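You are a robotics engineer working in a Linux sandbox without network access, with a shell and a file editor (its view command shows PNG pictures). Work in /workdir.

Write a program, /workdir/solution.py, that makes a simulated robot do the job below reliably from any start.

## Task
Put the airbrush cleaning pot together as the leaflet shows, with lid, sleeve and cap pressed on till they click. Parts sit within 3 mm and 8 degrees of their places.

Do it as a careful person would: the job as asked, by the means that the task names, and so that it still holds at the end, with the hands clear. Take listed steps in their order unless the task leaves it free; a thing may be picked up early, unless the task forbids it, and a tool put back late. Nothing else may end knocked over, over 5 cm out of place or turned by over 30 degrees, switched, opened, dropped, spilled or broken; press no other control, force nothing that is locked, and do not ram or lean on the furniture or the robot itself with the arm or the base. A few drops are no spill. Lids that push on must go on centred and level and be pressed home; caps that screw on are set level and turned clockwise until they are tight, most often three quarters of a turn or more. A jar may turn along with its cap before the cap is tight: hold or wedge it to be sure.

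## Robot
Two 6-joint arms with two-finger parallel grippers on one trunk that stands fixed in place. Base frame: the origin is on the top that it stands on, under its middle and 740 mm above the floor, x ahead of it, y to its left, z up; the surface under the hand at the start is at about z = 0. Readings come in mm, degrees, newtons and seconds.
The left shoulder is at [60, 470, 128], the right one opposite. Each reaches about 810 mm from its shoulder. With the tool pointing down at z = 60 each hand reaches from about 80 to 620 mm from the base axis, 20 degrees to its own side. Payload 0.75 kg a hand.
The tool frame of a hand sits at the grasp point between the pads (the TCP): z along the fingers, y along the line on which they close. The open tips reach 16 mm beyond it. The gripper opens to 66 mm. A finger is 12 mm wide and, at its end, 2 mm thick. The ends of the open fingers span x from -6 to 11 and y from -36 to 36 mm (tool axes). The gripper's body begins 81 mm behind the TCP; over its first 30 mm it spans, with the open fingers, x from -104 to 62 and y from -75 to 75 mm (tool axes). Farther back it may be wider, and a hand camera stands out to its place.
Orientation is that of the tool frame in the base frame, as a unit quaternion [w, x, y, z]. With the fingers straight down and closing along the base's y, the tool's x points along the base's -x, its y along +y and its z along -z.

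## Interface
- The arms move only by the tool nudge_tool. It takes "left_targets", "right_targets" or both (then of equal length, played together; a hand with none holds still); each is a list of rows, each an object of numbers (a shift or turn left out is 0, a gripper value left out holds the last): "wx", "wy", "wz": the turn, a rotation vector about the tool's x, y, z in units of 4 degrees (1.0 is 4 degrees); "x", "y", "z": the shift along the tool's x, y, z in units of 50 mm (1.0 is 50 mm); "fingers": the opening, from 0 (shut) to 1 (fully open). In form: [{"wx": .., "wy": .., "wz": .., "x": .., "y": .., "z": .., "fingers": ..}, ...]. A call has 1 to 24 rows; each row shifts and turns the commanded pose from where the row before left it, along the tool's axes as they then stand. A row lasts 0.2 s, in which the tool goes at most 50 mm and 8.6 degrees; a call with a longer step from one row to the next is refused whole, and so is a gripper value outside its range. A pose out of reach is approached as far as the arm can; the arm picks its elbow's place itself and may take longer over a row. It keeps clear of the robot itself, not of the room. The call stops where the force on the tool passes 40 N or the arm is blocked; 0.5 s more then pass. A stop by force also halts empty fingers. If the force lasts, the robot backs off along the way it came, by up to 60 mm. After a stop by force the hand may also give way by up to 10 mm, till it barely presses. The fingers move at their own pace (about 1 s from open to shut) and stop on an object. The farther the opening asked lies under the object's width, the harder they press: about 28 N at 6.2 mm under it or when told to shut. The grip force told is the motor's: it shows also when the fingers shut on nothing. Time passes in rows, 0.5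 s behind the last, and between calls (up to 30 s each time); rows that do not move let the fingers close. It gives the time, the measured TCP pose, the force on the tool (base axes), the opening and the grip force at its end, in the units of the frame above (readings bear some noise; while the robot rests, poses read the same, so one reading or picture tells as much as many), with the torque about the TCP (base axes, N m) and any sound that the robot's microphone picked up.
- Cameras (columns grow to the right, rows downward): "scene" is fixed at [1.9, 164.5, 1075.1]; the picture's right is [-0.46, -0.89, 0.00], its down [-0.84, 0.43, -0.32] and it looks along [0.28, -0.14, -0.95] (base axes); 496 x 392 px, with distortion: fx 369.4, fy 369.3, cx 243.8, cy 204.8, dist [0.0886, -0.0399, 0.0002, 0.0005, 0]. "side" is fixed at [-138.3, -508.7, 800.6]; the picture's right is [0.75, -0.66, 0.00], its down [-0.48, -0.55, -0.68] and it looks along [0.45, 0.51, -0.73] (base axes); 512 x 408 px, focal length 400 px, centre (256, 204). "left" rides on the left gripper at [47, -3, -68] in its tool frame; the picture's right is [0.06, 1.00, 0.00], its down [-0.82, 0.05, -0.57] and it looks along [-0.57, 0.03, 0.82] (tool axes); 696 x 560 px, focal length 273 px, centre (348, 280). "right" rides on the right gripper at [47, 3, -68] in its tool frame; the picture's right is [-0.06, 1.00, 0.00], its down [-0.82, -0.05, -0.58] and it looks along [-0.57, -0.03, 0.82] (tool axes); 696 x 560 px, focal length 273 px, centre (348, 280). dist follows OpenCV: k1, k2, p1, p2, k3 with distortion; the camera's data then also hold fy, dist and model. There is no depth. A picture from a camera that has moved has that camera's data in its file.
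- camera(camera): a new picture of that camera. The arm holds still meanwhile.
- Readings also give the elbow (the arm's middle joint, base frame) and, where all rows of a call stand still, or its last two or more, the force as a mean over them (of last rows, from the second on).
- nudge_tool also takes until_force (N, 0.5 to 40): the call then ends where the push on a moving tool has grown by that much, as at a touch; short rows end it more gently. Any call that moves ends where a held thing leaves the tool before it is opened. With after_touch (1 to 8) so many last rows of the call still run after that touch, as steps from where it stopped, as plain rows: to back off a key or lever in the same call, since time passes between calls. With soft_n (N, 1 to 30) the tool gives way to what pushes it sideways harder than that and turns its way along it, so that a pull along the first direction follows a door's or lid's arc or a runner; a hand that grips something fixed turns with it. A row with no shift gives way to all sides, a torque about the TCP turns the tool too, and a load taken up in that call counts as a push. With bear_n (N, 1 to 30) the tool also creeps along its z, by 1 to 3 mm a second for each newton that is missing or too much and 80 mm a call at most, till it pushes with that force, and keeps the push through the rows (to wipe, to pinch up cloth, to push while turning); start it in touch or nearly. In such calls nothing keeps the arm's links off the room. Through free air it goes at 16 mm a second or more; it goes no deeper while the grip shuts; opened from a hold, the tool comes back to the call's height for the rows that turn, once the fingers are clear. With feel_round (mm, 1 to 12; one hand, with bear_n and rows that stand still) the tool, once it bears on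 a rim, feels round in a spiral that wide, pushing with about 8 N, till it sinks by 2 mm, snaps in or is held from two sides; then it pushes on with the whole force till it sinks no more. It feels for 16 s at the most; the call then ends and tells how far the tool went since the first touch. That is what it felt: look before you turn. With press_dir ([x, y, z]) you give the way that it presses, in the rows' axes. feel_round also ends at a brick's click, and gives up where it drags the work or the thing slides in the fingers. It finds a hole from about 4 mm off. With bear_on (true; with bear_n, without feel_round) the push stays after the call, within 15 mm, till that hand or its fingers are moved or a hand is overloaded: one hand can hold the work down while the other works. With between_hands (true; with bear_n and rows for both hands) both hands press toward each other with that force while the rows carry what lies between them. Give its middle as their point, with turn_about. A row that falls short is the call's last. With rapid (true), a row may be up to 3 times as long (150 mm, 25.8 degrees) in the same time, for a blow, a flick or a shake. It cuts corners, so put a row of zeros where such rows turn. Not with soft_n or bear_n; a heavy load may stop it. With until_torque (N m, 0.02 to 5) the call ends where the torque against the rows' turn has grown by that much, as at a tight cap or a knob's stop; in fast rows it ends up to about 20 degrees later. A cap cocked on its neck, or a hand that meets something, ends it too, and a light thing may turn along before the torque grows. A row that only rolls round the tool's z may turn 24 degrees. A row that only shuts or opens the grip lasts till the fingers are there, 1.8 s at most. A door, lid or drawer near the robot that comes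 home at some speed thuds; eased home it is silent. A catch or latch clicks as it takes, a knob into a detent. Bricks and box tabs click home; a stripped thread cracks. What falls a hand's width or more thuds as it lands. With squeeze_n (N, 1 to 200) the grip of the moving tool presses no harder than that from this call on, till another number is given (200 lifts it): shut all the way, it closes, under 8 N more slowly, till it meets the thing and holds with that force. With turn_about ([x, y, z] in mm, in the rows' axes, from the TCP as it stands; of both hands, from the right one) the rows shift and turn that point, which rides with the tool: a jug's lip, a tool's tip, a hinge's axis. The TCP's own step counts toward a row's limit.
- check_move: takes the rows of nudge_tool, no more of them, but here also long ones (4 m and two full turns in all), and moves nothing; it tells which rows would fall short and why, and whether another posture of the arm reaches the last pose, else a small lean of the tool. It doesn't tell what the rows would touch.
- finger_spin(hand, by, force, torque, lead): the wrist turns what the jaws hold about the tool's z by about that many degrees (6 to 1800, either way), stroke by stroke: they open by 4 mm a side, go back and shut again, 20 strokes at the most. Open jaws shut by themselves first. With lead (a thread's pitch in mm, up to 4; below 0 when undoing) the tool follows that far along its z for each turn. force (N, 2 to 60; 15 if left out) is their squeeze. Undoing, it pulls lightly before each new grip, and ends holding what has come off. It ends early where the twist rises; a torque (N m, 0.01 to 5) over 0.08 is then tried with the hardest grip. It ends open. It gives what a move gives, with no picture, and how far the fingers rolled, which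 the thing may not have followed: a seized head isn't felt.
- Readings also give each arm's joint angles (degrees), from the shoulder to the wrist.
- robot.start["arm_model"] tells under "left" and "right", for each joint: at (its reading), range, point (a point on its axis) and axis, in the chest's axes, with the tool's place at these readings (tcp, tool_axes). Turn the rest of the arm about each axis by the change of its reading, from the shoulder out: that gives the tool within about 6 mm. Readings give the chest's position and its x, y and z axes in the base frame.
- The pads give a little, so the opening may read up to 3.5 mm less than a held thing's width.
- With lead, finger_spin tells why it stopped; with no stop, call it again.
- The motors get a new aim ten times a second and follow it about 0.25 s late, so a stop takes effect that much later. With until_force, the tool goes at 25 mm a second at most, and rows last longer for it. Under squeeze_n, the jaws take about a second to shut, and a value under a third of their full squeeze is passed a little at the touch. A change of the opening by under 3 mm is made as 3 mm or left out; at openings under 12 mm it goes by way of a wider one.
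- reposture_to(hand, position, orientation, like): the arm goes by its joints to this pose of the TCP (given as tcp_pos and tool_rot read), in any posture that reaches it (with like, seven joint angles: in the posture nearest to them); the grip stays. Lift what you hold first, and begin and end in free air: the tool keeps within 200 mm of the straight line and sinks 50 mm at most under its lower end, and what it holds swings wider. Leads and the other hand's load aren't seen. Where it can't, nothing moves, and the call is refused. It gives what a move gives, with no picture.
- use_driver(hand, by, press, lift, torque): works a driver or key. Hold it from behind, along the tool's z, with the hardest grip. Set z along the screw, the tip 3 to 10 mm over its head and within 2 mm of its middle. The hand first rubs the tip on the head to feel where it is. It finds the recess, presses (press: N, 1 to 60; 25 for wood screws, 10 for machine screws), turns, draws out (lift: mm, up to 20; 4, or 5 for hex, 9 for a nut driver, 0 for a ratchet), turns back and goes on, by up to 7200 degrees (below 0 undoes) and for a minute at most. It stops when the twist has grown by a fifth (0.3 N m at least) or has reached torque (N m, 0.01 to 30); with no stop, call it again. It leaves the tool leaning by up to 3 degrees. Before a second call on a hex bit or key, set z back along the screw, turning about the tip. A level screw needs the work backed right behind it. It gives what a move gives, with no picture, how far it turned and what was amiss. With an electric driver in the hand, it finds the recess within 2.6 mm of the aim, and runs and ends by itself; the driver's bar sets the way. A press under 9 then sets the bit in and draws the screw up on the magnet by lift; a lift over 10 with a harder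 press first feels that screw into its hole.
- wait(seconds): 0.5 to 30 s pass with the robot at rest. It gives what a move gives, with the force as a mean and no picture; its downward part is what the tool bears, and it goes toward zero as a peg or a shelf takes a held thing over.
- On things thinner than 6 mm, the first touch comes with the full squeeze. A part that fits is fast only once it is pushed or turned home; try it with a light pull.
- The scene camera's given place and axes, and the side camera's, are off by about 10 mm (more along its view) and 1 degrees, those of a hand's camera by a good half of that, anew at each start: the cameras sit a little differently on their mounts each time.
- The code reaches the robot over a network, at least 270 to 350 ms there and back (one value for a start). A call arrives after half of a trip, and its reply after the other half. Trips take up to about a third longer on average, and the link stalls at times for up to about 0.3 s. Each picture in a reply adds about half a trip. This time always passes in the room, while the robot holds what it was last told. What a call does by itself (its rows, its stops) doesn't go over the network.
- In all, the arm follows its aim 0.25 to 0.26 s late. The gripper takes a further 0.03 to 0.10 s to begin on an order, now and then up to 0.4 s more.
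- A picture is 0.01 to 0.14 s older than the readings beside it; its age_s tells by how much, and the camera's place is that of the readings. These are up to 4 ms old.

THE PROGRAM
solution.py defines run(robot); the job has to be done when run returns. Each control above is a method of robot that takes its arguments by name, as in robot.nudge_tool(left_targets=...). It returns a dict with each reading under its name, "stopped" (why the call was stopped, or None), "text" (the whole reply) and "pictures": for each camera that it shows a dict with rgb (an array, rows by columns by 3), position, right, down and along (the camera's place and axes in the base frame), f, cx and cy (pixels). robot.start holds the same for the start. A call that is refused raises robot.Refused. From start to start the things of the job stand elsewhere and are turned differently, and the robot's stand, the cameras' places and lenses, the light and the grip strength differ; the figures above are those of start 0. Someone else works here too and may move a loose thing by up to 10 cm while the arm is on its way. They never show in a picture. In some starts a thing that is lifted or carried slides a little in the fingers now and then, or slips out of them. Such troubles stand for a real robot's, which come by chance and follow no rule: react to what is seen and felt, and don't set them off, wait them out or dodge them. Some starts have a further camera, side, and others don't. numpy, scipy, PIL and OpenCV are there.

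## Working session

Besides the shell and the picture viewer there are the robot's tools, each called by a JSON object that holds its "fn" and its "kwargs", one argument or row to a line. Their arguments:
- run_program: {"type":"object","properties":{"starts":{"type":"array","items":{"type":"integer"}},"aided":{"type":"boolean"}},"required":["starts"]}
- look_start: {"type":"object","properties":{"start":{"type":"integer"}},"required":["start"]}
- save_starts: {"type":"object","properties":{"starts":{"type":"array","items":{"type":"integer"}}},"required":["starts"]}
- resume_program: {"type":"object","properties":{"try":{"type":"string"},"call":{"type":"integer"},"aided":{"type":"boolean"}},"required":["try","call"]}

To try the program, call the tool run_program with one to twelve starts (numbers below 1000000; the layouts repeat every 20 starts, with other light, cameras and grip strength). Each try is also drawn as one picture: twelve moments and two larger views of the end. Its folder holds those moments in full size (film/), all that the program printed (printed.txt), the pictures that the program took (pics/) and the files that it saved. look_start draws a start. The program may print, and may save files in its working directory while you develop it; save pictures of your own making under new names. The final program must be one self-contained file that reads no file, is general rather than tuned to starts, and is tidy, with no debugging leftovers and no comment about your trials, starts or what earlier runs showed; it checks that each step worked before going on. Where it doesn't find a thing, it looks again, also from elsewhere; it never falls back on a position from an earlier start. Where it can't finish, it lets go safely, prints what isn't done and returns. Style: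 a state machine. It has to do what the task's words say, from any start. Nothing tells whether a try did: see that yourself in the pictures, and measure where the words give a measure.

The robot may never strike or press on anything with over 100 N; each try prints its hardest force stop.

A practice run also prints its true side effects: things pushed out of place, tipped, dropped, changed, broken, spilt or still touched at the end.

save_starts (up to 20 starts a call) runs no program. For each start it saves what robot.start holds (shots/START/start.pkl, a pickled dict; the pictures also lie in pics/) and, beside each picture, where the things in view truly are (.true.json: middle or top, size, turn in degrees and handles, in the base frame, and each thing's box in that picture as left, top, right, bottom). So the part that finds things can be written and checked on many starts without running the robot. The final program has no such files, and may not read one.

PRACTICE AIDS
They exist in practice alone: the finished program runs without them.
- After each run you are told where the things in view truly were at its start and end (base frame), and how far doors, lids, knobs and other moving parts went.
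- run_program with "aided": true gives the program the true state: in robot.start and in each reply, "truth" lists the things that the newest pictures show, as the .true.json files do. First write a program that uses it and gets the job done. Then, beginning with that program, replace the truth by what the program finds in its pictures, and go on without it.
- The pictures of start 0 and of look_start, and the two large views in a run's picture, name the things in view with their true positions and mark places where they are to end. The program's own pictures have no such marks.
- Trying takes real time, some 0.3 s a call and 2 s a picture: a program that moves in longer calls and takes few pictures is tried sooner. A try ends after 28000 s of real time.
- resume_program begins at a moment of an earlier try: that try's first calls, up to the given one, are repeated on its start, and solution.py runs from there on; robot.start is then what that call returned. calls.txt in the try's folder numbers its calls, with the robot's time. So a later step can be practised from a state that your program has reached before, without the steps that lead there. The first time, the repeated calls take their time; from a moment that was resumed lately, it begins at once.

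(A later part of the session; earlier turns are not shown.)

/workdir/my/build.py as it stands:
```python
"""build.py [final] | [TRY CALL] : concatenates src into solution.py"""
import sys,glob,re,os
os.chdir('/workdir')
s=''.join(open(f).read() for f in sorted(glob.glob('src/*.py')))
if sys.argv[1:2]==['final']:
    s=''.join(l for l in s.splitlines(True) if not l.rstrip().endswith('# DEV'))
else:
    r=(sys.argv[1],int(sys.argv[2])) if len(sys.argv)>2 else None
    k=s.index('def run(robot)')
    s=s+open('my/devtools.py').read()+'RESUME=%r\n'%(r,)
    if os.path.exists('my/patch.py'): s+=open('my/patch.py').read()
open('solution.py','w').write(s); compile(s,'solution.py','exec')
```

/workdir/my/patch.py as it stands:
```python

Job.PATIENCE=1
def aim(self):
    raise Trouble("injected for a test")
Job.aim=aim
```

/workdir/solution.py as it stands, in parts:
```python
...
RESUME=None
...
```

{"fn": "run_program", "kwargs": {
  "starts": [5005],
  "aided": true
}}

```text
start 5005: the program ran to its end; ended at 148 s after 78 calls; force stops 0; side effects: none; picture: runs/044_start5005/film.png
truly, at the start (base frame, mm): glass jar middle [356.0, -186.0, 57.0], turned 126.0 degrees; forked rest middle [208.0, 249.0, 18.0], turned -167.0 degrees; felt filter middle [334.0, -91.0, 22.0], turned -41.0 degrees; pot lid middle [189.0, 107.0, 26.0], turned -86.0 degrees; rubber inlet sleeve middle [183.0, -142.0, 26.0], turned -90.0 degrees; filter cap middle [320.0, 22.0, 24.0], turned -59.0 degrees; display stand box middle [322.0, 674.0, 8.0], turned -92.0 degrees
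truly, at the end (base frame, mm): glass jar middle [356.0, -186.0, 57.0], turned 126.0 degrees; forked rest middle [208.0, 249.0, 18.0], turned -167.0 degrees; felt filter middle [334.0, -91.0, 22.0], turned -41.0 degrees; pot lid middle [195.0, -8.0, 26.0], turned -84.0 degrees; rubber inlet sleeve middle [183.0, -142.0, 26.0], turned -90.0 degrees; filter cap middle [320.0, 22.0, 24.0], turned -59.0 degrees; display stand box middle [322.0, 674.0, 8.0], turned -92.0 degrees
aim: injected for a test
not done: lid, sleeve, rest, felt, cap
```

```bash
cd /workdir; rm my/patch.py; python my/build.py final; grep -c "DEV\|injected\|RESUME" solution.py; md5sum solution.py; cp solution.py final_045.py
```

```text
0
f34a28110c579b98deb5862227096836  solution.py
```

{"fn": "run_program", "kwargs": {
  "starts": [7017,7118,7219,7300,7401,7502,7603,7704,7805,7906,8007,8108]
}}

```text
start 7017: the program ran to its end; ended at 814 s after 553 calls; force stops 0; side effects: none; picture: runs/045_start7017/film.png
truly, at the start (base frame, mm): glass jar middle [443.0, -53.0, 57.0], turned 20.0 degrees; forked rest middle [292.0, 282.0, 18.0], turned -166.0 degrees; felt filter middle [424.0, -164.0, 22.0], turned 28.0 degrees; pot lid middle [351.0, 178.0, 26.0], turned -26.0 degrees; rubber inlet sleeve middle [368.0, -252.0, 21.0], turned 129.0 degrees; filter cap middle [338.0, -80.0, 24.0], turned -80.0 degrees; work board middle [339.0, 22.0, 12.0], turned -90.0 degrees; cleaning pot leaflet middle [620.0, 10.0, 133.0], turned -89.0 degrees
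truly, at the end (base frame, mm): glass jar middle [449.0, -52.0, 57.0], turned 20.0 degrees; forked rest middle [448.0, -20.0, 142.0], turned -90.0 degrees; felt filter middle [449.0, -51.0, 116.0], turned 38.0 degrees; pot lid middle [449.0, -52.0, 106.0], turned -90.0 degrees; rubber inlet sleeve middle [449.0, -83.0, 111.0], turned -170.0 degrees; filter cap middle [449.0, -52.0, 118.0], turned -71.0 degrees
carry: the left arm was stopped: stopped in row 8 (left hand): the held thing left the tool; the commanded pose is now the measured one
the lid is in its place
the sleeve is in its place
the rest is in its place
the felt is in its place
the cap is in its place
the pot is put together

start 7118: the program ran to its end; ended at 609 s after 403 calls; force stops 0; side effects: none; picture: runs/045_start7118/film.png
truly, at the start (base frame, mm): glass jar middle [433.0, -36.0, 57.0], turned 158.0 degrees; forked rest middle [316.0, 275.0, 18.0], turned -169.0 degrees; felt filter middle [408.0, -185.0, 22.0], turned -171.0 degrees; pot lid middle [356.0, 131.0, 26.0], turned -16.0 degrees; rubber inlet sleeve middle [272.0, -114.0, 26.0], turned -93.0 degrees; filter cap middle [322.0, -129.0, 24.0], turned 78.0 degrees; work board middle [348.0, 13.0, 12.0], turned -93.0 degrees; cleaning pot leaflet middle [627.0, -12.0, 133.0], turned -90.0 degrees
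truly, at the end (base frame, mm): glass jar middle [432.0, -33.0, 57.0], turned 160.0 degrees; forked rest middle [434.0, -1.0, 142.0], turned -93.0 degrees; felt filter middle [433.0, -32.0, 116.0], turned -169.0 degrees; pot lid middle [432.0, -33.0, 106.0], turned -93.0 degrees; rubber inlet sleeve middle [431.0, -64.0, 111.0], turned -90.0 degrees; filter cap middle [432.0, -33.0, 118.0], turned 101.0 degrees
the lid is in its place
the sleeve is in its place
the rest is in its place
the felt is in its place
the cap is in its place
the pot is put together

start 7219: the program ran to its end; ended at 739 s after 469 calls; force stops 0; side effects: none; picture: runs/045_start7219/film.png
truly, at the start (base frame, mm): glass jar middle [335.0, -190.0, 57.0], turned 130.0 degrees; forked rest middle [199.0, 252.0, 18.0], turned -166.0 degrees; felt filter middle [330.0, 9.0, 22.0], turned 152.0 degrees; pot lid middle [291.0, 130.0, 26.0], turned 41.0 degrees; rubber inlet sleeve middle [169.0, -317.0, 21.0], turned 151.0 degrees; filter cap middle [228.0, -25.0, 24.0], turned 40.0 degrees; display stand box middle [322.0, 674.0, 8.0], turned -92.0 degrees
truly, at the end (base frame, mm): glass jar middle [339.0, -190.0, 57.0], turned 132.0 degrees; forked rest middle [338.0, -158.0, 142.0], turned -88.0 degrees; felt filter middle [340.0, -190.0, 116.0], turned 157.0 degrees; pot lid middle [339.0, -190.0, 106.0], turned -88.0 degrees; rubber inlet sleeve middle [340.0, -221.0, 111.0], turned -154.0 degrees; filter cap middle [339.0, -190.0, 118.0], turned 48.0 degrees; display stand box middle [322.0, 674.0, 8.0], turned -92.0 degrees
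the lid is in its place
the sleeve is in its place
the rest is in its place
the felt is in its place
the cap is in its place
the pot is put together

start 7300: the program ran to its end; ended at 691 s after 461 calls; force stops 0; side effects: none; picture: runs/045_start7300/film.png
truly, at the start (base frame, mm): glass jar middle [288.0, -20.0, 57.0], turned 87.0 degrees; forked rest middle [217.0, 244.0, 18.0], turned -170.0 degrees; felt filter middle [325.0, -105.0, 22.0], turned -39.0 degrees; pot lid middle [184.0, 134.0, 26.0], turned -130.0 degrees; rubber inlet sleeve middle [186.0, -306.0, 21.0], turned 143.0 degrees; filter cap middle [193.0, 11.0, 24.0], turned 47.0 degrees; work board middle [238.0, -20.0, 12.0], turned -95.0 degrees; cleaning pot leaflet middle [529.0, 19.0, 133.0], turned -90.0 degrees
truly, at the end (base frame, mm): glass jar middle [287.0, -16.0, 57.0], turned 90.0 degrees; forked rest middle [289.0, 16.0, 142.0], turned -95.0 degrees; felt filter middle [288.0, -16.0, 116.0], turned -32.0 degrees; pot lid middle [287.0, -16.0, 106.0], turned -93.0 degrees; rubber inlet sleeve middle [286.0, -47.0, 111.0], turned -142.0 degrees; filter cap middle [287.0, -16.0, 118.0], turned 5.0 degrees
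the lid is in its place
the sleeve is in its place
the rest is in its place
the felt is in its place
the cap is in its place
the pot is put together

start 7401: the program ran to its end; ended at 758 s after 513 calls; force stops 0; side effects: none; picture: runs/045_start7401/film.png
truly, at the start (base frame, mm): glass jar middle [296.0, 39.0, 57.0], turned 96.0 degrees; forked rest middle [314.0, 278.0, 18.0], turned -163.0 degrees; felt filter middle [295.0, -64.0, 22.0], turned -163.0 degrees; pot lid middle [330.0, 167.0, 26.0], turned -90.0 degrees; rubber inlet sleeve middle [284.0, -222.0, 21.0], turned -74.0 degrees; filter cap middle [426.0, 76.0, 24.0], turned -41.0 degrees; work board middle [361.0, 18.0, 12.0], turned -90.0 degrees; cleaning pot leaflet middle [631.0, -25.0, 133.0], turned -92.0 degrees
truly, at the end (base frame, mm): glass jar middle [295.0, 45.0, 57.0], turned 97.0 degrees; forked rest middle [294.0, 77.0, 142.0], turned -88.0 degrees; felt filter middle [296.0, 45.0, 116.0], turned -164.0 degrees; pot lid middle [295.0, 45.0, 106.0], turned -88.0 degrees; rubber inlet sleeve middle [296.0, 13.0, 111.0], turned -137.0 degrees; filter cap middle [295.0, 45.0, 118.0], turned -100.0 degrees
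the lid is in its place
the sleeve is in its place
the rest is in its place
the felt is in its place
the cap is in its place
the pot is put together

start 7502: the program ran to its end; ended at 775 s after 509 calls; force stops 0; side effects: none; picture: runs/045_start7502/film.png
truly, at the start (base frame, mm): glass jar middle [334.0, 11.0, 57.0], turned -103.0 degrees; forked rest middle [207.0, 259.0, 18.0], turned -165.0 degrees; felt filter middle [348.0, -105.0, 22.0], turned -105.0 degrees; pot lid middle [210.0, 160.0, 26.0], turned -79.0 degrees; rubber inlet sleeve middle [170.0, -99.0, 21.0], turned -180.0 degrees; filter cap middle [307.0, 110.0, 24.0], turned 36.0 degrees; cleaning pot leaflet middle [521.0, 3.0, 133.0], turned -92.0 degrees; work board middle [254.0, -2.0, 12.0], turned -90.0 degrees
truly, at the end (base frame, mm): glass jar middle [333.0, 14.0, 57.0], turned -102.0 degrees; forked rest middle [333.0, 46.0, 142.0], turned -90.0 degrees; felt filter middle [334.0, 14.0, 116.0], turned -99.0 degrees; pot lid middle [333.0, 14.0, 106.0], turned -90.0 degrees; rubber inlet sleeve middle [333.0, -18.0, 111.0], turned 179.0 degrees; filter cap middle [333.0, 14.0, 118.0], turned 75.0 degrees; display stand box middle [322.0, 674.0, 8.0], turned -92.0 degrees
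the lid is in its place
the sleeve is in its place
the rest is in its place
the felt is in its place
the cap is in its place
the pot is put together

start 7603: the program ran to its end; ended at 801 s after 523 calls; force stops 0; side effects: none; picture: runs/045_start7603/film.png
truly, at the start (base frame, mm): glass jar middle [348.0, 13.0, 57.0], turned 26.0 degrees; forked rest middle [203.0, 286.0, 18.0], turned -164.0 degrees; felt filter middle [235.0, 169.0, 22.0], turned 29.0 degrees; pot lid middle [208.0, 78.0, 26.0], turned 76.0 degrees; rubber inlet sleeve middle [220.0, -265.0, 21.0], turned -89.0 degrees; filter cap middle [325.0, -162.0, 24.0], turned -45.0 degrees; work board middle [255.0, 27.0, 12.0], turned -88.0 degrees; cleaning pot leaflet middle [528.0, -12.0, 133.0], turned -90.0 degrees
truly, at the end (base frame, mm): glass jar middle [349.0, 12.0, 57.0], turned 26.0 degrees; forked rest middle [349.0, 44.0, 142.0], turned -90.0 degrees; felt filter middle [350.0, 12.0, 116.0], turned 0.0 degrees; pot lid middle [349.0, 12.0, 106.0], turned -89.0 degrees; rubber inlet sleeve middle [350.0, -20.0, 111.0], turned -177.0 degrees; filter cap middle [349.0, 12.0, 118.0], turned -65.0 degrees
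the lid is in its place
the sleeve is in its place
the rest is in its place
the felt is in its place
the cap is in its place
the pot is put together

start 7704: the program ran to its end; ended at 722 s after 459 calls; force stops 0; side effects: none; picture: runs/045_start7704/film.png
truly, at the start (base frame, mm): glass jar middle [250.0, -8.0, 57.0], turned -129.0 degrees; forked rest middle [200.0, 289.0, 18.0], turned -164.0 degrees; felt filter middle [303.0, -166.0, 22.0], turned 126.0 degrees; pot lid middle [214.0, 155.0, 26.0], turned 15.0 degrees; rubber inlet sleeve middle [175.0, -136.0, 21.0], turned 155.0 degrees; filter cap middle [348.0, -108.0, 24.0], turned 179.0 degrees; display stand box middle [322.0, 674.0, 8.0], turned -92.0 degrees; cleaning pot leaflet middle [529.0, -22.0, 133.0], turned -90.0 degrees; work board middle [251.0, 29.0, 12.0], turned -89.0 degrees
truly, at the end (base frame, mm): glass jar middle [248.0, -3.0, 57.0], turned -127.0 degrees; forked rest middle [247.0, 28.0, 142.0], turned -87.0 degrees; felt filter middle [248.0, -3.0, 116.0], turned 165.0 degrees; pot lid middle [248.0, -3.0, 106.0], turned -87.0 degrees; rubber inlet sleeve middle [250.0, -35.0, 111.0], turned -137.0 degrees; filter cap middle [248.0, -3.0, 118.0], turned -145.0 degrees; display stand box middle [322.0, 674.0, 8.0], turned -92.0 degrees
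the lid is in its place
the sleeve is in its place
the rest is in its place
the felt is in its place
the cap is in its place
the pot is put together

start 7805: the program ran to its end; ended at 674 s after 466 calls; force stops 0; side effects: none; picture: runs/045_start7805/film.png
truly, at the start (base frame, mm): glass jar middle [356.0, -186.0, 57.0], turned 126.0 degrees; forked rest middle [208.0, 249.0, 18.0], turned -167.0 degrees; felt filter middle [334.0, -91.0, 22.0], turned -41.0 degrees; pot lid middle [189.0, 107.0, 26.0], turned -86.0 degrees; rubber inlet sleeve middle [183.0, -142.0, 26.0], turned -90.0 degrees; filter cap middle [320.0, 22.0, 24.0], turned -59.0 degrees; display stand box middle [322.0, 674.0, 8.0], turned -92.0 degrees; work board middle [253.0, -12.0, 12.0], turned -90.0 degrees
truly, at the end (base frame, mm): glass jar middle [359.0, -189.0, 57.0], turned 128.0 degrees; forked rest middle [358.0, -157.0, 142.0], turned -91.0 degrees; felt filter middle [359.0, -188.0, 116.0], turned -14.0 degrees; pot lid middle [359.0, -189.0, 106.0], turned -89.0 degrees; rubber inlet sleeve middle [360.0, -220.0, 111.0], turned -84.0 degrees; filter cap middle [359.0, -189.0, 118.0], turned -38.0 degrees; display stand box middle [322.0, 674.0, 8.0], turned -92.0 degrees
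the lid is in its place
the sleeve is in its place
the rest is in its place
the felt is in its place
the cap is in its place
the pot is put together

start 7906: the program ran to its end; ended at 639 s after 413 calls; force stops 0; side effects: none; picture: runs/045_start7906/film.png
truly, at the start (base frame, mm): glass jar middle [298.0, -22.0, 57.0], turned -155.0 degrees; forked rest middle [271.0, 270.0, 18.0], turned -161.0 degrees; felt filter middle [451.0, -158.0, 22.0], turned -161.0 degrees; pot lid middle [323.0, 140.0, 26.0], turned 31.0 degrees; rubber inlet sleeve middle [286.0, -305.0, 21.0], turned -164.0 degrees; filter cap middle [292.0, -146.0, 24.0], turned 55.0 degrees; display stand box middle [422.0, 674.0, 8.0], turned -92.0 degrees; work board middle [330.0, 12.0, 12.0], turned -87.0 degrees; cleaning pot leaflet middle [627.0, 28.0, 133.0], turned -89.0 degrees
truly, at the end (base frame, mm): glass jar middle [301.0, -24.0, 57.0], turned -161.0 degrees; forked rest middle [302.0, 7.0, 142.0], turned -93.0 degrees; felt filter middle [300.0, -24.0, 116.0], turned 127.0 degrees; pot lid middle [301.0, -24.0, 106.0], turned -93.0 degrees; rubber inlet sleeve middle [299.0, -56.0, 111.0], turned -136.0 degrees; filter cap middle [301.0, -24.0, 118.0], turned 52.0 degrees; display stand box middle [422.0, 674.0, 8.0], turned -92.0 degrees
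the lid is in its place
the sleeve is in its place
the rest is in its place
the felt is in its place
the cap is in its place
the pot is put together

start 8007: the program ran to its end; ended at 720 s after 451 calls; force stops 0; side effects: none; picture: runs/045_start8007/film.png
truly, at the start (base frame, mm): glass jar middle [191.0, -48.0, 57.0], turned 97.0 degrees; forked rest middle [177.0, 288.0, 18.0], turned -162.0 degrees; felt filter middle [344.0, -75.0, 22.0], turned 126.0 degrees; pot lid middle [291.0, 184.0, 26.0], turned -39.0 degrees; rubber inlet sleeve middle [183.0, -206.0, 21.0], turned -111.0 degrees; filter cap middle [326.0, 14.0, 24.0], turned 18.0 degrees; display stand box middle [322.0, 674.0, 8.0], turned -92.0 degrees
truly, at the end (base frame, mm): glass jar middle [192.0, -45.0, 57.0], turned 97.0 degrees; forked rest middle [191.0, -13.0, 142.0], turned -87.0 degrees; felt filter middle [192.0, -45.0, 116.0], turned 137.0 degrees; pot lid middle [192.0, -45.0, 106.0], turned -87.0 degrees; rubber inlet sleeve middle [194.0, -77.0, 111.0], turned -153.0 degrees; filter cap middle [192.0, -45.0, 118.0], turned 42.0 degrees; display stand box middle [322.0, 674.0, 8.0], turned -92.0 degrees
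the lid is in its place
the sleeve is in its place
the rest is in its place
the felt is in its place
the cap is in its place
the pot is put together

start 8108: the program ran to its end; ended at 621 s after 397 calls; force stops 0; side effects: none; picture: runs/045_start8108/film.png
truly, at the start (base frame, mm): glass jar middle [326.0, 0.0, 57.0], turned -137.0 degrees; forked rest middle [310.0, 300.0, 18.0], turned -167.0 degrees; felt filter middle [359.0, -158.0, 22.0], turned -179.0 degrees; pot lid middle [409.0, 170.0, 26.0], turned -112.0 degrees; rubber inlet sleeve middle [305.0, -250.0, 21.0], turned 21.0 degrees; filter cap middle [305.0, -163.0, 24.0], turned -58.0 degrees; work board middle [344.0, 38.0, 12.0], turned -92.0 degrees; cleaning pot leaflet middle [615.0, -62.0, 133.0], turned -90.0 degrees
truly, at the end (base frame, mm): glass jar middle [327.0, 1.0, 57.0], turned -134.0 degrees; forked rest middle [328.0, 33.0, 142.0], turned -91.0 degrees; felt filter middle [328.0, 1.0, 116.0], turned 179.0 degrees; pot lid middle [327.0, 1.0, 106.0], turned -91.0 degrees; rubber inlet sleeve middle [326.0, -31.0, 111.0], turned -145.0 degrees; filter cap middle [327.0, 1.0, 118.0], turned -30.0 degrees; display stand box middle [422.0, 674.0, 8.0], turned -92.0 degrees
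the lid is in its place
the sleeve is in its place
the rest is in its place
the felt is in its place
the cap is in its place
the pot is put together
```

{"fn": "run_program", "kwargs": {
  "starts": [8209,8310,8411,8512,8613,8714,8815,8916]
}}

```text
start 8209: the program ran to its end; ended at 1018 s after 655 calls; force stops 3, the hardest at 48 N; side effects: none; picture: runs/046_start8209/film.png
truly, at the start (base frame, mm): glass jar middle [294.0, -72.0, 57.0], turned 5.0 degrees; forked rest middle [211.0, 247.0, 18.0], turned -167.0 degrees; felt filter middle [208.0, 43.0, 22.0], turned -48.0 degrees; pot lid middle [273.0, 142.0, 26.0], turned 129.0 degrees; rubber inlet sleeve middle [327.0, -237.0, 21.0], turned -29.0 degrees; filter cap middle [198.0, -182.0, 24.0], turned 40.0 degrees; work board middle [251.0, -14.0, 12.0], turned -91.0 degrees; cleaning pot leaflet middle [523.0, 57.0, 133.0], turned -92.0 degrees
truly, at the end (base frame, mm): glass jar middle [288.0, -76.0, 57.0], turned 3.0 degrees; forked rest middle [289.0, -44.0, 142.0], turned -92.0 degrees; felt filter middle [289.0, -77.0, 116.0], turned 29.0 degrees; pot lid middle [288.0, -76.0, 106.0], turned -92.0 degrees; rubber inlet sleeve middle [287.0, -108.0, 111.0], turned -179.0 degrees; filter cap middle [288.0, -76.0, 118.0], turned 73.0 degrees
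the lid is in its place
the sleeve is in its place
the rest is in its place
carry: the right arm was stopped: stopped in row 8 (right hand): the held thing left the tool; the commanded pose is now the measured one
insert: the left arm was stopped: stopped in row 7 (left hand): the force on the tool passed its limit at 40 N (the readings are from after the stop); the commanded pose is now the measured one
insert: the left arm was stopped: stopped in row 1 (left hand): the force on the tool passed its limit at 40 N (the readings are from after the stop); the commanded pose is now the measured one
insert: the left arm was stopped: stopped in row 1 (left hand): the force on the tool passed its limit at 48 N (the readings are from after the stop); the commanded pose is now the measured one
the felt is in its place
the cap is in its place
the pot is put together

start 8310: the program ran to its end; ended at 664 s after 425 calls; force stops 0; side effects: none; picture: runs/046_start8310/film.png
truly, at the start (base frame, mm): glass jar middle [361.0, -18.0, 57.0], turned 101.0 degrees; forked rest middle [302.0, 271.0, 18.0], turned -164.0 degrees; felt filter middle [402.0, 72.0, 22.0], turned -23.0 degrees; pot lid middle [318.0, 160.0, 26.0], turned -89.0 degrees; rubber inlet sleeve middle [282.0, -120.0, 26.0], turned -89.0 degrees; filter cap middle [371.0, -126.0, 24.0], turned 159.0 degrees; work board middle [351.0, 11.0, 12.0], turned -89.0 degrees; cleaning pot leaflet middle [633.0, -12.0, 133.0], turned -90.0 degrees
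truly, at the end (base frame, mm): glass jar middle [363.0, -18.0, 57.0], turned 101.0 degrees; forked rest middle [362.0, 14.0, 142.0], turned -90.0 degrees; felt filter middle [363.0, -18.0, 116.0], turned -46.0 degrees; pot lid middle [363.0, -18.0, 106.0], turned -89.0 degrees; rubber inlet sleeve middle [363.0, -49.0, 111.0], turned -87.0 degrees; filter cap middle [363.0, -18.0, 118.0], turned 170.0 degrees; display stand box middle [422.0, 674.0, 8.0], turned -92.0 degrees
the lid is in its place
the sleeve is in its place
the rest is in its place
the felt is in its place
the cap is in its place
the pot is put together

start 8411: the program ran to its end; ended at 651 s after 414 calls; force stops 0; side effects: none; picture: runs/046_start8411/film.png
truly, at the start (base frame, mm): glass jar middle [211.0, 4.0, 57.0], turned -23.0 degrees; forked rest middle [220.0, 294.0, 18.0], turned -164.0 degrees; felt filter middle [369.0, -69.0, 22.0], turned -13.0 degrees; pot lid middle [255.0, 181.0, 26.0], turned -105.0 degrees; rubber inlet sleeve middle [265.0, -234.0, 21.0], turned -168.0 degrees; filter cap middle [205.0, -147.0, 24.0], turned 38.0 degrees; work board middle [264.0, 34.0, 12.0], turned -90.0 degrees; cleaning pot leaflet middle [528.0, -12.0, 133.0], turned -90.0 degrees
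truly, at the end (base frame, mm): glass jar middle [213.0, 0.0, 57.0], turned -22.0 degrees; forked rest middle [212.0, 32.0, 142.0], turned -88.0 degrees; felt filter middle [213.0, 1.0, 116.0], turned -47.0 degrees; pot lid middle [213.0, 0.0, 106.0], turned -89.0 degrees; rubber inlet sleeve middle [213.0, -31.0, 111.0], turned -139.0 degrees; filter cap middle [213.0, 0.0, 118.0], turned 69.0 degrees; display stand box middle [322.0, 674.0, 8.0], turned -92.0 degrees
the lid is in its place
the sleeve is in its place
the rest is in its place
the felt is in its place
the cap is in its place
the pot is put together

start 8512: the program ran to its end; ended at 705 s after 445 calls; force stops 0; side effects: none; picture: runs/046_start8512/film.png
truly, at the start (base frame, mm): glass jar middle [278.0, -67.0, 57.0], turned 165.0 degrees; forked rest middle [211.0, 256.0, 18.0], turned -164.0 degrees; felt filter middle [281.0, -223.0, 22.0], turned 34.0 degrees; pot lid middle [288.0, 115.0, 26.0], turned 90.0 degrees; rubber inlet sleeve middle [178.0, 125.0, 21.0], turned 99.0 degrees; filter cap middle [369.0, -92.0, 24.0], turned -72.0 degrees; work board middle [261.0, -4.0, 12.0], turned -89.0 degrees; cleaning pot leaflet middle [532.0, -36.0, 133.0], turned -90.0 degrees
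truly, at the end (base frame, mm): glass jar middle [274.0, -67.0, 57.0], turned 170.0 degrees; forked rest middle [271.0, -35.0, 142.0], turned -84.0 degrees; felt filter middle [274.0, -68.0, 116.0], turned 80.0 degrees; pot lid middle [274.0, -67.0, 106.0], turned -84.0 degrees; rubber inlet sleeve middle [278.0, -99.0, 111.0], turned -8.0 degrees; filter cap middle [274.0, -67.0, 118.0], turned -140.0 degrees
the lid is in its place
the sleeve is in its place
the rest is in its place
the felt is in its place
the cap is in its place
the pot is put together

start 8613: the program ran to its end; ended at 674 s after 417 calls; force stops 0; side effects: none; picture: runs/046_start8613/film.png
truly, at the start (base frame, mm): glass jar middle [218.0, -96.0, 57.0], turned 143.0 degrees; forked rest middle [205.0, 224.0, 18.0], turned -163.0 degrees; felt filter middle [312.0, -185.0, 22.0], turned 48.0 degrees; pot lid middle [185.0, 84.0, 26.0], turned -156.0 degrees; rubber inlet sleeve middle [339.0, -268.0, 21.0], turned -142.0 degrees; filter cap middle [340.0, -66.0, 24.0], turned 81.0 degrees; display stand box middle [322.0, 674.0, 8.0], turned -92.0 degrees
truly, at the end (base frame, mm): glass jar middle [218.0, -95.0, 57.0], turned 145.0 degrees; forked rest middle [217.0, -63.0, 142.0], turned -88.0 degrees; felt filter middle [217.0, -94.0, 116.0], turned 116.0 degrees; pot lid middle [218.0, -95.0, 106.0], turned -88.0 degrees; rubber inlet sleeve middle [219.0, -126.0, 111.0], turned -151.0 degrees; filter cap middle [218.0, -95.0, 118.0], turned 121.0 degrees
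the lid is in its place
the sleeve is in its place
the rest is in its place
the felt is in its place
the cap is in its place
the pot is put together

start 8714: the program ran to its end; ended at 670 s after 443 calls; force stops 0; side effects: none; picture: runs/046_start8714/film.png
truly, at the start (base frame, mm): glass jar middle [317.0, -104.0, 57.0], turned 39.0 degrees; forked rest middle [253.0, 216.0, 18.0], turned -165.0 degrees; felt filter middle [328.0, 16.0, 22.0], turned 32.0 degrees; pot lid middle [268.0, 105.0, 26.0], turned -90.0 degrees; rubber inlet sleeve middle [221.0, -115.0, 21.0], turned -29.0 degrees; filter cap middle [391.0, -218.0, 24.0], turned -91.0 degrees; cleaning pot leaflet middle [563.0, 60.0, 133.0], turned -89.0 degrees; work board middle [298.0, -45.0, 12.0], turned -90.0 degrees
truly, at the end (base frame, mm): glass jar middle [316.0, -100.0, 57.0], turned 38.0 degrees; forked rest middle [316.0, -68.0, 142.0], turned -93.0 degrees; felt filter middle [315.0, -101.0, 116.0], turned 59.0 degrees; pot lid middle [316.0, -100.0, 106.0], turned -91.0 degrees; rubber inlet sleeve middle [315.0, -132.0, 111.0], turned -137.0 degrees; filter cap middle [316.0, -100.0, 118.0], turned -62.0 degrees; work board middle [298.0, -45.0, 12.0], turned -90.0 degrees
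the lid is in its place
the sleeve is in its place
the rest is in its place
the felt is in its place
the cap is in its place
the pot is put together

start 8815: the program ran to its end; ended at 720 s after 462 calls; force stops 0; side effects: none; picture: runs/046_start8815/film.png
truly, at the start (base frame, mm): glass jar middle [395.0, -96.0, 57.0], turned -102.0 degrees; forked rest middle [252.0, 236.0, 18.0], turned -166.0 degrees; felt filter middle [260.0, -39.0, 22.0], turned -89.0 degrees; pot lid middle [310.0, 118.0, 26.0], turned 77.0 degrees; rubber inlet sleeve middle [224.0, -29.0, 21.0], turned -69.0 degrees; filter cap middle [312.0, -224.0, 24.0], turned 164.0 degrees; work board middle [298.0, -25.0, 12.0], turned -90.0 degrees; cleaning pot leaflet middle [570.0, -104.0, 133.0], turned -92.0 degrees
truly, at the end (base frame, mm): glass jar middle [361.0, -13.0, 57.0], turned -102.0 degrees; forked rest middle [361.0, 19.0, 142.0], turned -92.0 degrees; felt filter middle [360.0, -13.0, 116.0], turned -101.0 degrees; pot lid middle [361.0, -13.0, 106.0], turned -91.0 degrees; rubber inlet sleeve middle [360.0, -44.0, 111.0], turned -149.0 degrees; filter cap middle [361.0, -13.0, 118.0], turned -175.0 degrees; display stand box middle [372.0, 624.0, 8.0], turned -92.0 degrees
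the lid is in its place
the sleeve is in its place
the rest is in its place
the felt is in its place
the cap is in its place
the pot is put together

start 8916: the program ran to its end; ended at 602 s after 375 calls; force stops 0; side effects: none; picture: runs/046_start8916/film.png
truly, at the start (base frame, mm): glass jar middle [340.0, -9.0, 57.0], turned 4.0 degrees; forked rest middle [222.0, 280.0, 18.0], turned -166.0 degrees; felt filter middle [201.0, -89.0, 22.0], turned -142.0 degrees; pot lid middle [309.0, 171.0, 26.0], turned -101.0 degrees; rubber inlet sleeve middle [211.0, -261.0, 21.0], turned 177.0 degrees; filter cap middle [304.0, -184.0, 24.0], turned -171.0 degrees; work board middle [265.0, 19.0, 12.0], turned -90.0 degrees; cleaning pot leaflet middle [531.0, -16.0, 133.0], turned -91.0 degrees
truly, at the end (base frame, mm): glass jar middle [337.0, -7.0, 57.0], turned 3.0 degrees; forked rest middle [338.0, 25.0, 142.0], turned -93.0 degrees; felt filter middle [336.0, -7.0, 116.0], turned -148.0 degrees; pot lid middle [337.0, -7.0, 106.0], turned -91.0 degrees; rubber inlet sleeve middle [336.0, -39.0, 111.0], turned -159.0 degrees; filter cap middle [337.0, -7.0, 118.0], turned -146.0 degrees; display stand box middle [322.0, 674.0, 8.0], turned -92.0 degrees
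the lid is in its place
the sleeve is in its place
the rest is in its place
the felt is in its place
the cap is in its place
the pot is put together
```

```bash
cd /workdir; md5sum solution.py final_045.py; ls runs/045_start7017/film; python - <<'EOF'
import cv2,glob,numpy as np
ims=[]
for r in sorted(glob.glob('/workdir/runs/04[56]_*')):
    im=cv2.imread(r+'/film.png')[600:1000,67:573]
    im=cv2.resize(im,(400,316)); cv2.putText(im,r.split('start')[1],(5,305),0,.8,(255,255,255),2); ims.append(im)
while len(ims)%5: ims.append(ims[0]*0)
cv2.imwrite('/workdir/pics/ends.png',np.vstack([np.hstack(ims[i:i+5]) for i in range(0,len(ims),5)]))
EOF
```

```text
f34a28110c579b98deb5862227096836  solution.py
f34a28110c579b98deb5862227096836  final_045.py
00_0s.png
01_24s.png
02_62s.png
03_106s.png
04_156s.png
05_198s.png
06_273s.png
07_345s.png
08_428s.png
09_529s.png
10_724s.png
11_814s.png
```

View /workdir/pics/ends.png

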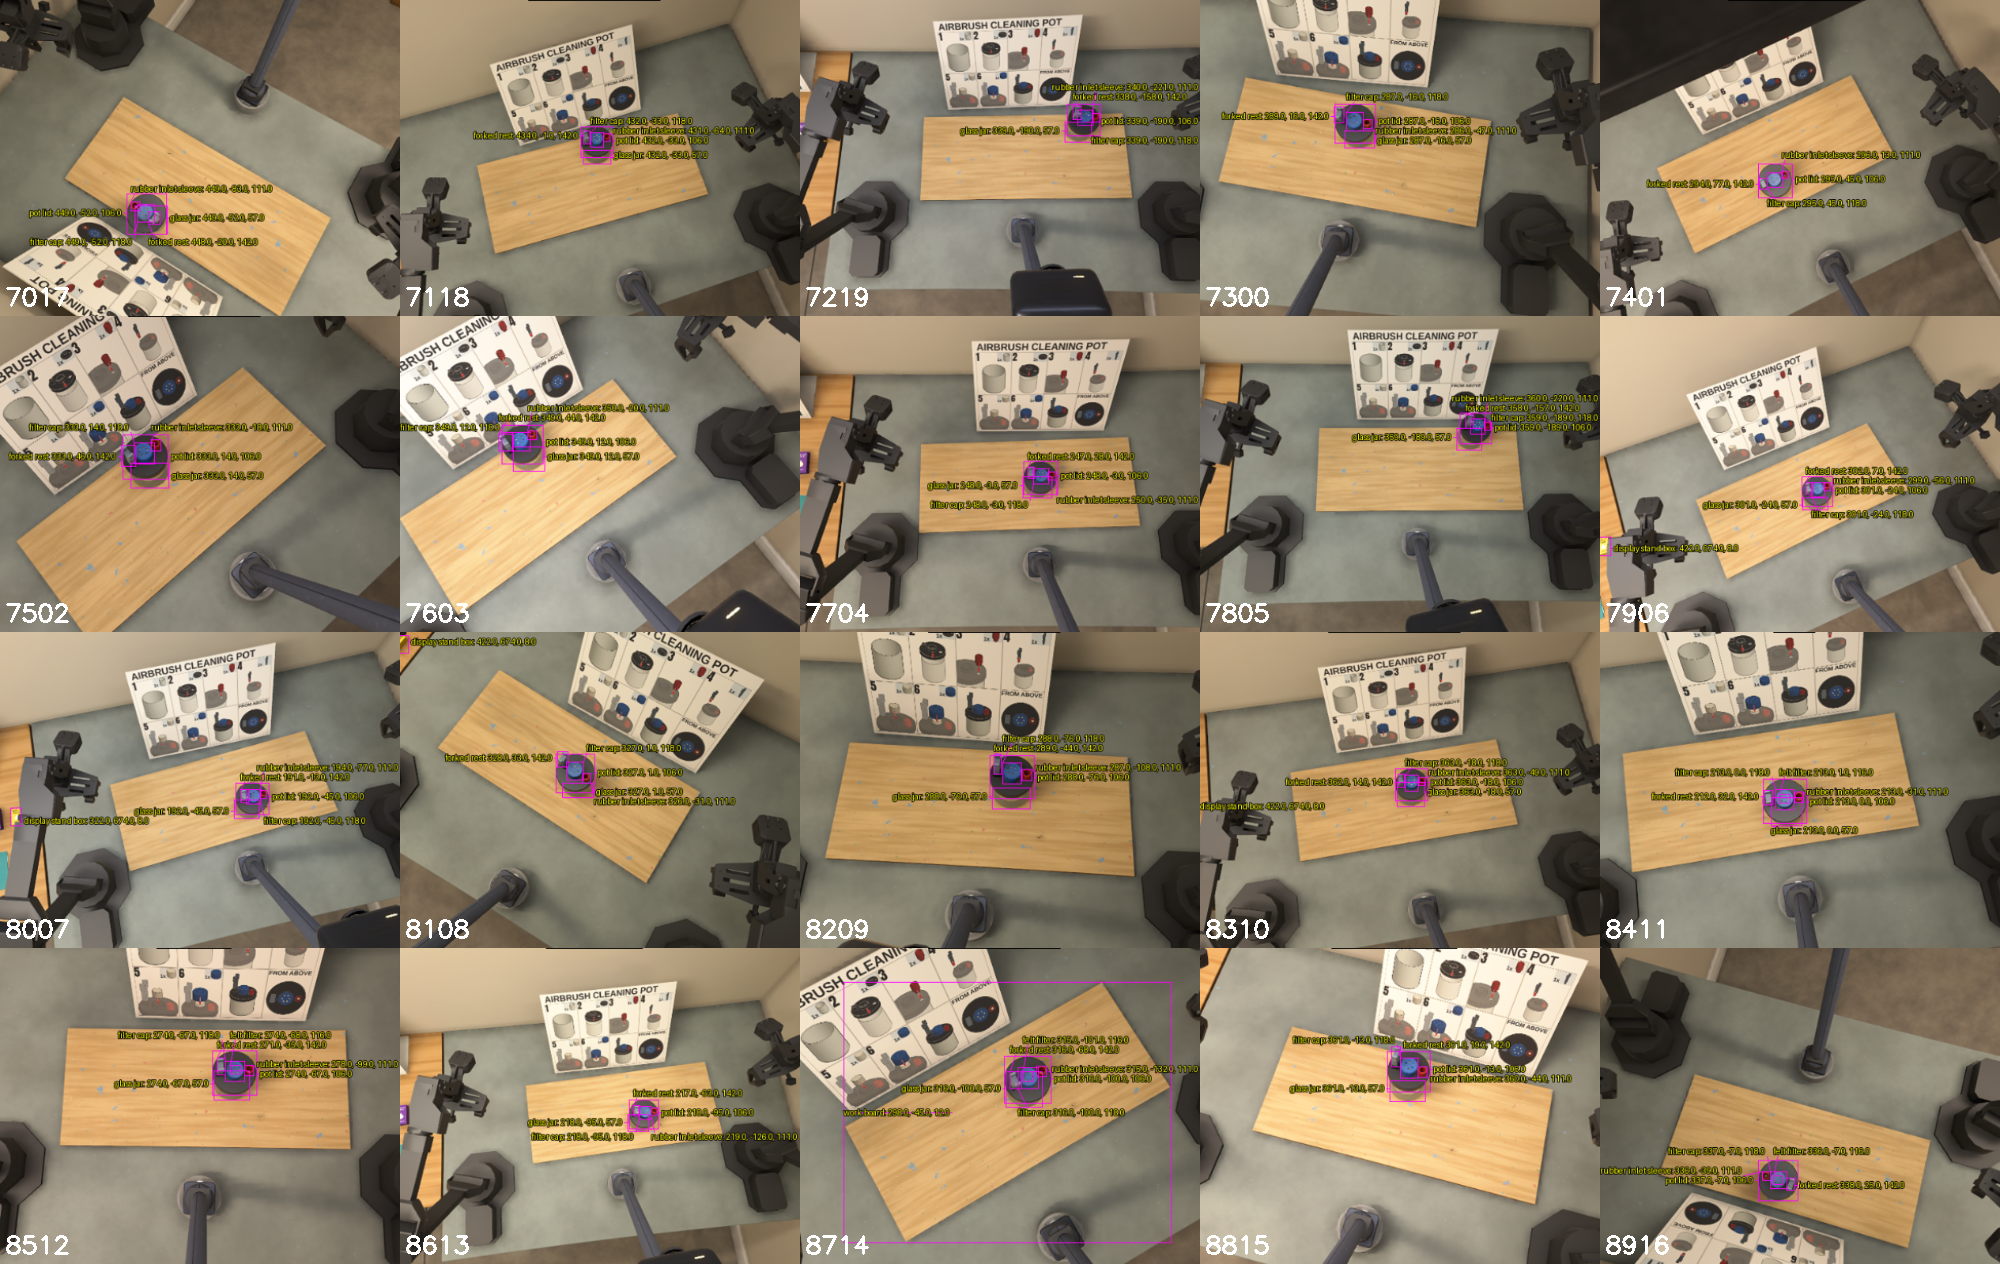

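View /workdir/runs/046_start8209/film.png

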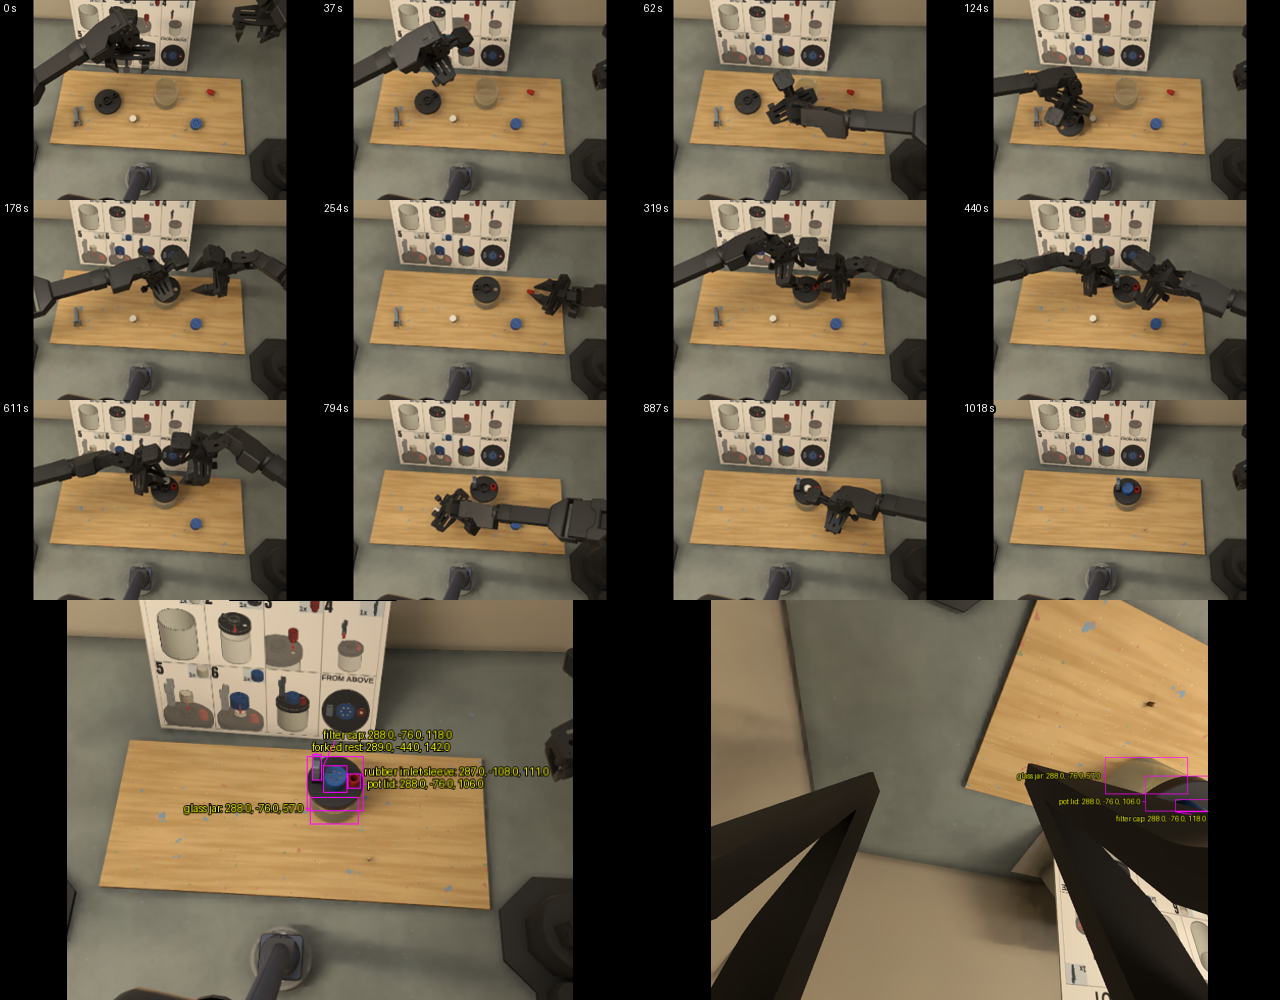

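```bash
cd /workdir; r=runs/046_start8209; ls $r $r/film; ls $r/pics | grep png | tr '\n' ' '; echo; wc -l $r/calls.txt; head -3 $r/calls.txt | cut -c1-250; grep -n "stopped\|left the\|camera" $r/calls.txt | cut -c1-170 | tail -60
```

```text
runs/046_start8209:
calls.txt
film
film.png
pics
printed.txt
solution.py

runs/046_start8209/film:
00_0s.png
01_37s.png
02_62s.png
03_124s.png
04_178s.png
05_254s.png
06_319s.png
07_440s.png
08_611s.png
09_794s.png
10_887s.png
11_1018s.png
000_left.png 000_right.png 000_scene.png 000_side.png 006_scene.png 008_left.png 011_left.png 013_left.png 016_left.png 018_left.png 021_left.png 023_left.png 029_right.png 031_right.png 034_right.png 036_right.png 039_right.png 042_right.png 044_right.png 050_right.png 056_left.png 060_left.png 070_left.png 076_left.png 081_left.png 082_right.png 119_left.png 128_left.png 133_right.png 162_right.png 166_right.png 176_right.png 182_right.png 187_right.png 188_left.png 231_right.png 234_right.png 261_right.png 266_left.png 276_left.png 279_left.png 284_left.png 285_right.png 341_left.png 347_right.png 360_right.png 366_left.png 369_right.png 375_left.png 382_left.png 387_left.png 391_left.png 392_right.png 426_left.png 430_left.png 431_right.png 459_left.png 460_right.png 472_left.png 476_left.png 477_right.png 504_left.png 505_right.png 522_left.png 541_right.png 561_right.png 565_right.png 571_right.png 572_left.png 603_right.png 607_right.png 614_right.png 616_right.png 620_right.png 621_left.png 673_right.png 676_right.png 702_right.png 704_right.png 706_right.png 
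655 runs/046_start8209/calls.txt
1 1.1 s nudge_tool
2 4.8 s nudge_tool
3 6.0 s nudge_tool
44:44 107.1 s camera
47:47 112.0 s camera
56:56 123.7 s camera
60:60 138.2 s camera
64:64 146.9 s camera
65:65 147.4 s camera
98:98 180.7 s camera
106:106 194.9 s camera
110:110 205.8 s camera
136:136 240.9 s camera
140:140 251.3 s camera
149:149 263.2 s camera
154:154 282.0 s camera
158:158 290.2 s camera
159:159 290.7 s camera
199:199 338.0 s camera
202:202 341.7 s camera
227:227 375.6 s camera
232:232 387.8 s camera
241:241 399.7 s camera
244:244 410.8 s camera
248:248 418.5 s camera
249:249 419.0 s camera
303:303 481.8 s camera
308:308 495.3 s camera
321:321 511.5 s camera
326:326 526.9 s camera
329:329 534.8 s camera
334:334 552.3 s camera
341:341 563.8 s camera
345:345 580.4 s camera
349:349 588.7 s camera
350:350 589.1 s camera
383:383 630.9 s camera
387:387 639.2 s camera
388:388 639.7 s camera
415:415 669.2 s camera
416:416 669.7 s camera
427:427 688.3 s camera
431:431 696.3 s camera
432:432 696.8 s camera
458:458 725.9 s camera
459:459 726.4 s camera
475:475 757.2 s camera
494:494 791.2 s camera
513:513 815.5 s camera
517:517 831.2 s camera
522:522 841.7 s camera
523:523 842.2 s camera
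554:554 882.5 s camera
557:557 888.4 s camera
564:564 897.6 s camera
566:566 902.6 s camera
570:570 910.5 s camera
571:571 911.0 s camera
622:622 969.8 s camera
625:625 973.9 s camera
650:650 1008.4 s camera
652:652 1010.5 s camera
654:654 1013.0 s camera
```

```bash
cd /workdir; python - <<'EOF'
import cv2,numpy as np
r='/workdir/runs/046_start8209/pics/'
names='366_left 375_left 382_left 391_left 392_right 426_left 430_left 431_right 459_left 460_right 504_left 505_right'.split()
ims=[]
for n in names:
    im=cv2.imread(r+n+'.png'); im=(255*(im/255.)**.7).astype(np.uint8)[::-1,::-1].copy()
    im=cv2.resize(im,(500,402)); cv2.putText(im,n,(5,22),0,.7,(255,0,255),2); ims.append(im)
cv2.imwrite('/workdir/pics/g2.png',np.vstack([np.hstack(ims[i:i+4]) for i in range(0,12,4)]))
EOF
sed -n 326,462p runs/046_start8209/calls.txt | awk '{printf "%s:%s%s ", $1,$2,($4=="nudge_tool"?"":"["$4"]")}'; sed -n 383,383p runs/046_start8209/calls.txt
```

```text
326:526.9[camera] 327:529.8 328:534.5 329:534.8[camera] 330:543.5 331:549.2 332:551.0 333:552.0 334:552.3[camera] 335:554.3 336:556.0 337:557.4 338:558.4 339:560.8 340:563.5 341:563.8[camera] 342:569.9 343:575.7 344:580.1 345:580.4[camera] 346:585.3 347:587.3 348:588.4 349:588.7[camera] 350:589.1[camera] 351:591.6 352:592.6 353:593.6 354:594.7 355:595.7 356:596.7 357:597.7 358:598.7 359:599.7 360:600.8 361:601.8 362:602.8 363:603.8 364:604.8 365:605.8 366:606.9 367:608.0 368:609.0 369:610.0 370:611.0 371:612.0 372:613.3 373:614.3 374:615.3 375:616.3 376:618.4 377:620.2[wait] 378:622.0 379:623.0 380:624.9 381:628.5 382:630.6 383:630.9[camera] 384:635.8 385:637.8 386:638.9 387:639.2[camera] 388:639.7[camera] 389:642.6 390:643.6 391:644.6 392:645.7 393:646.7 394:647.7 395:648.7 396:649.7 397:650.7 398:651.7 399:652.8 400:653.8 401:654.8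 402:655.8 403:656.8 404:657.8 405:658.8 406:659.8 407:660.8 408:661.9 409:662.9 410:663.9 411:664.9 412:665.9 413:667.9 414:669.0 415:669.2[camera] 416:669.7[camera] 417:672.5 418:673.5 419:674.6 420:675.9 421:677.6[wait] 422:679.5 423:680.5 424:682.5 425:686.1 426:688.0 427:688.3[camera] 428:693.0 429:695.0 430:696.0 431:696.3[camera] 432:696.8[camera] 433:699.6 434:700.6 435:701.6 436:702.6 437:703.7 438:704.7 439:705.9 440:706.9 441:708.0 442:709.0 443:710.0 444:711.0 445:712.0 446:713.0 447:714.1 448:715.1 449:716.1 450:717.1 451:718.1 452:719.1 453:720.1 454:721.2 455:722.2 456:724.6 457:725.6 458:725.9[camera] 459:726.4[camera] 460:729.2 461:730.2 462:731.2 383 630.9 s camera
```

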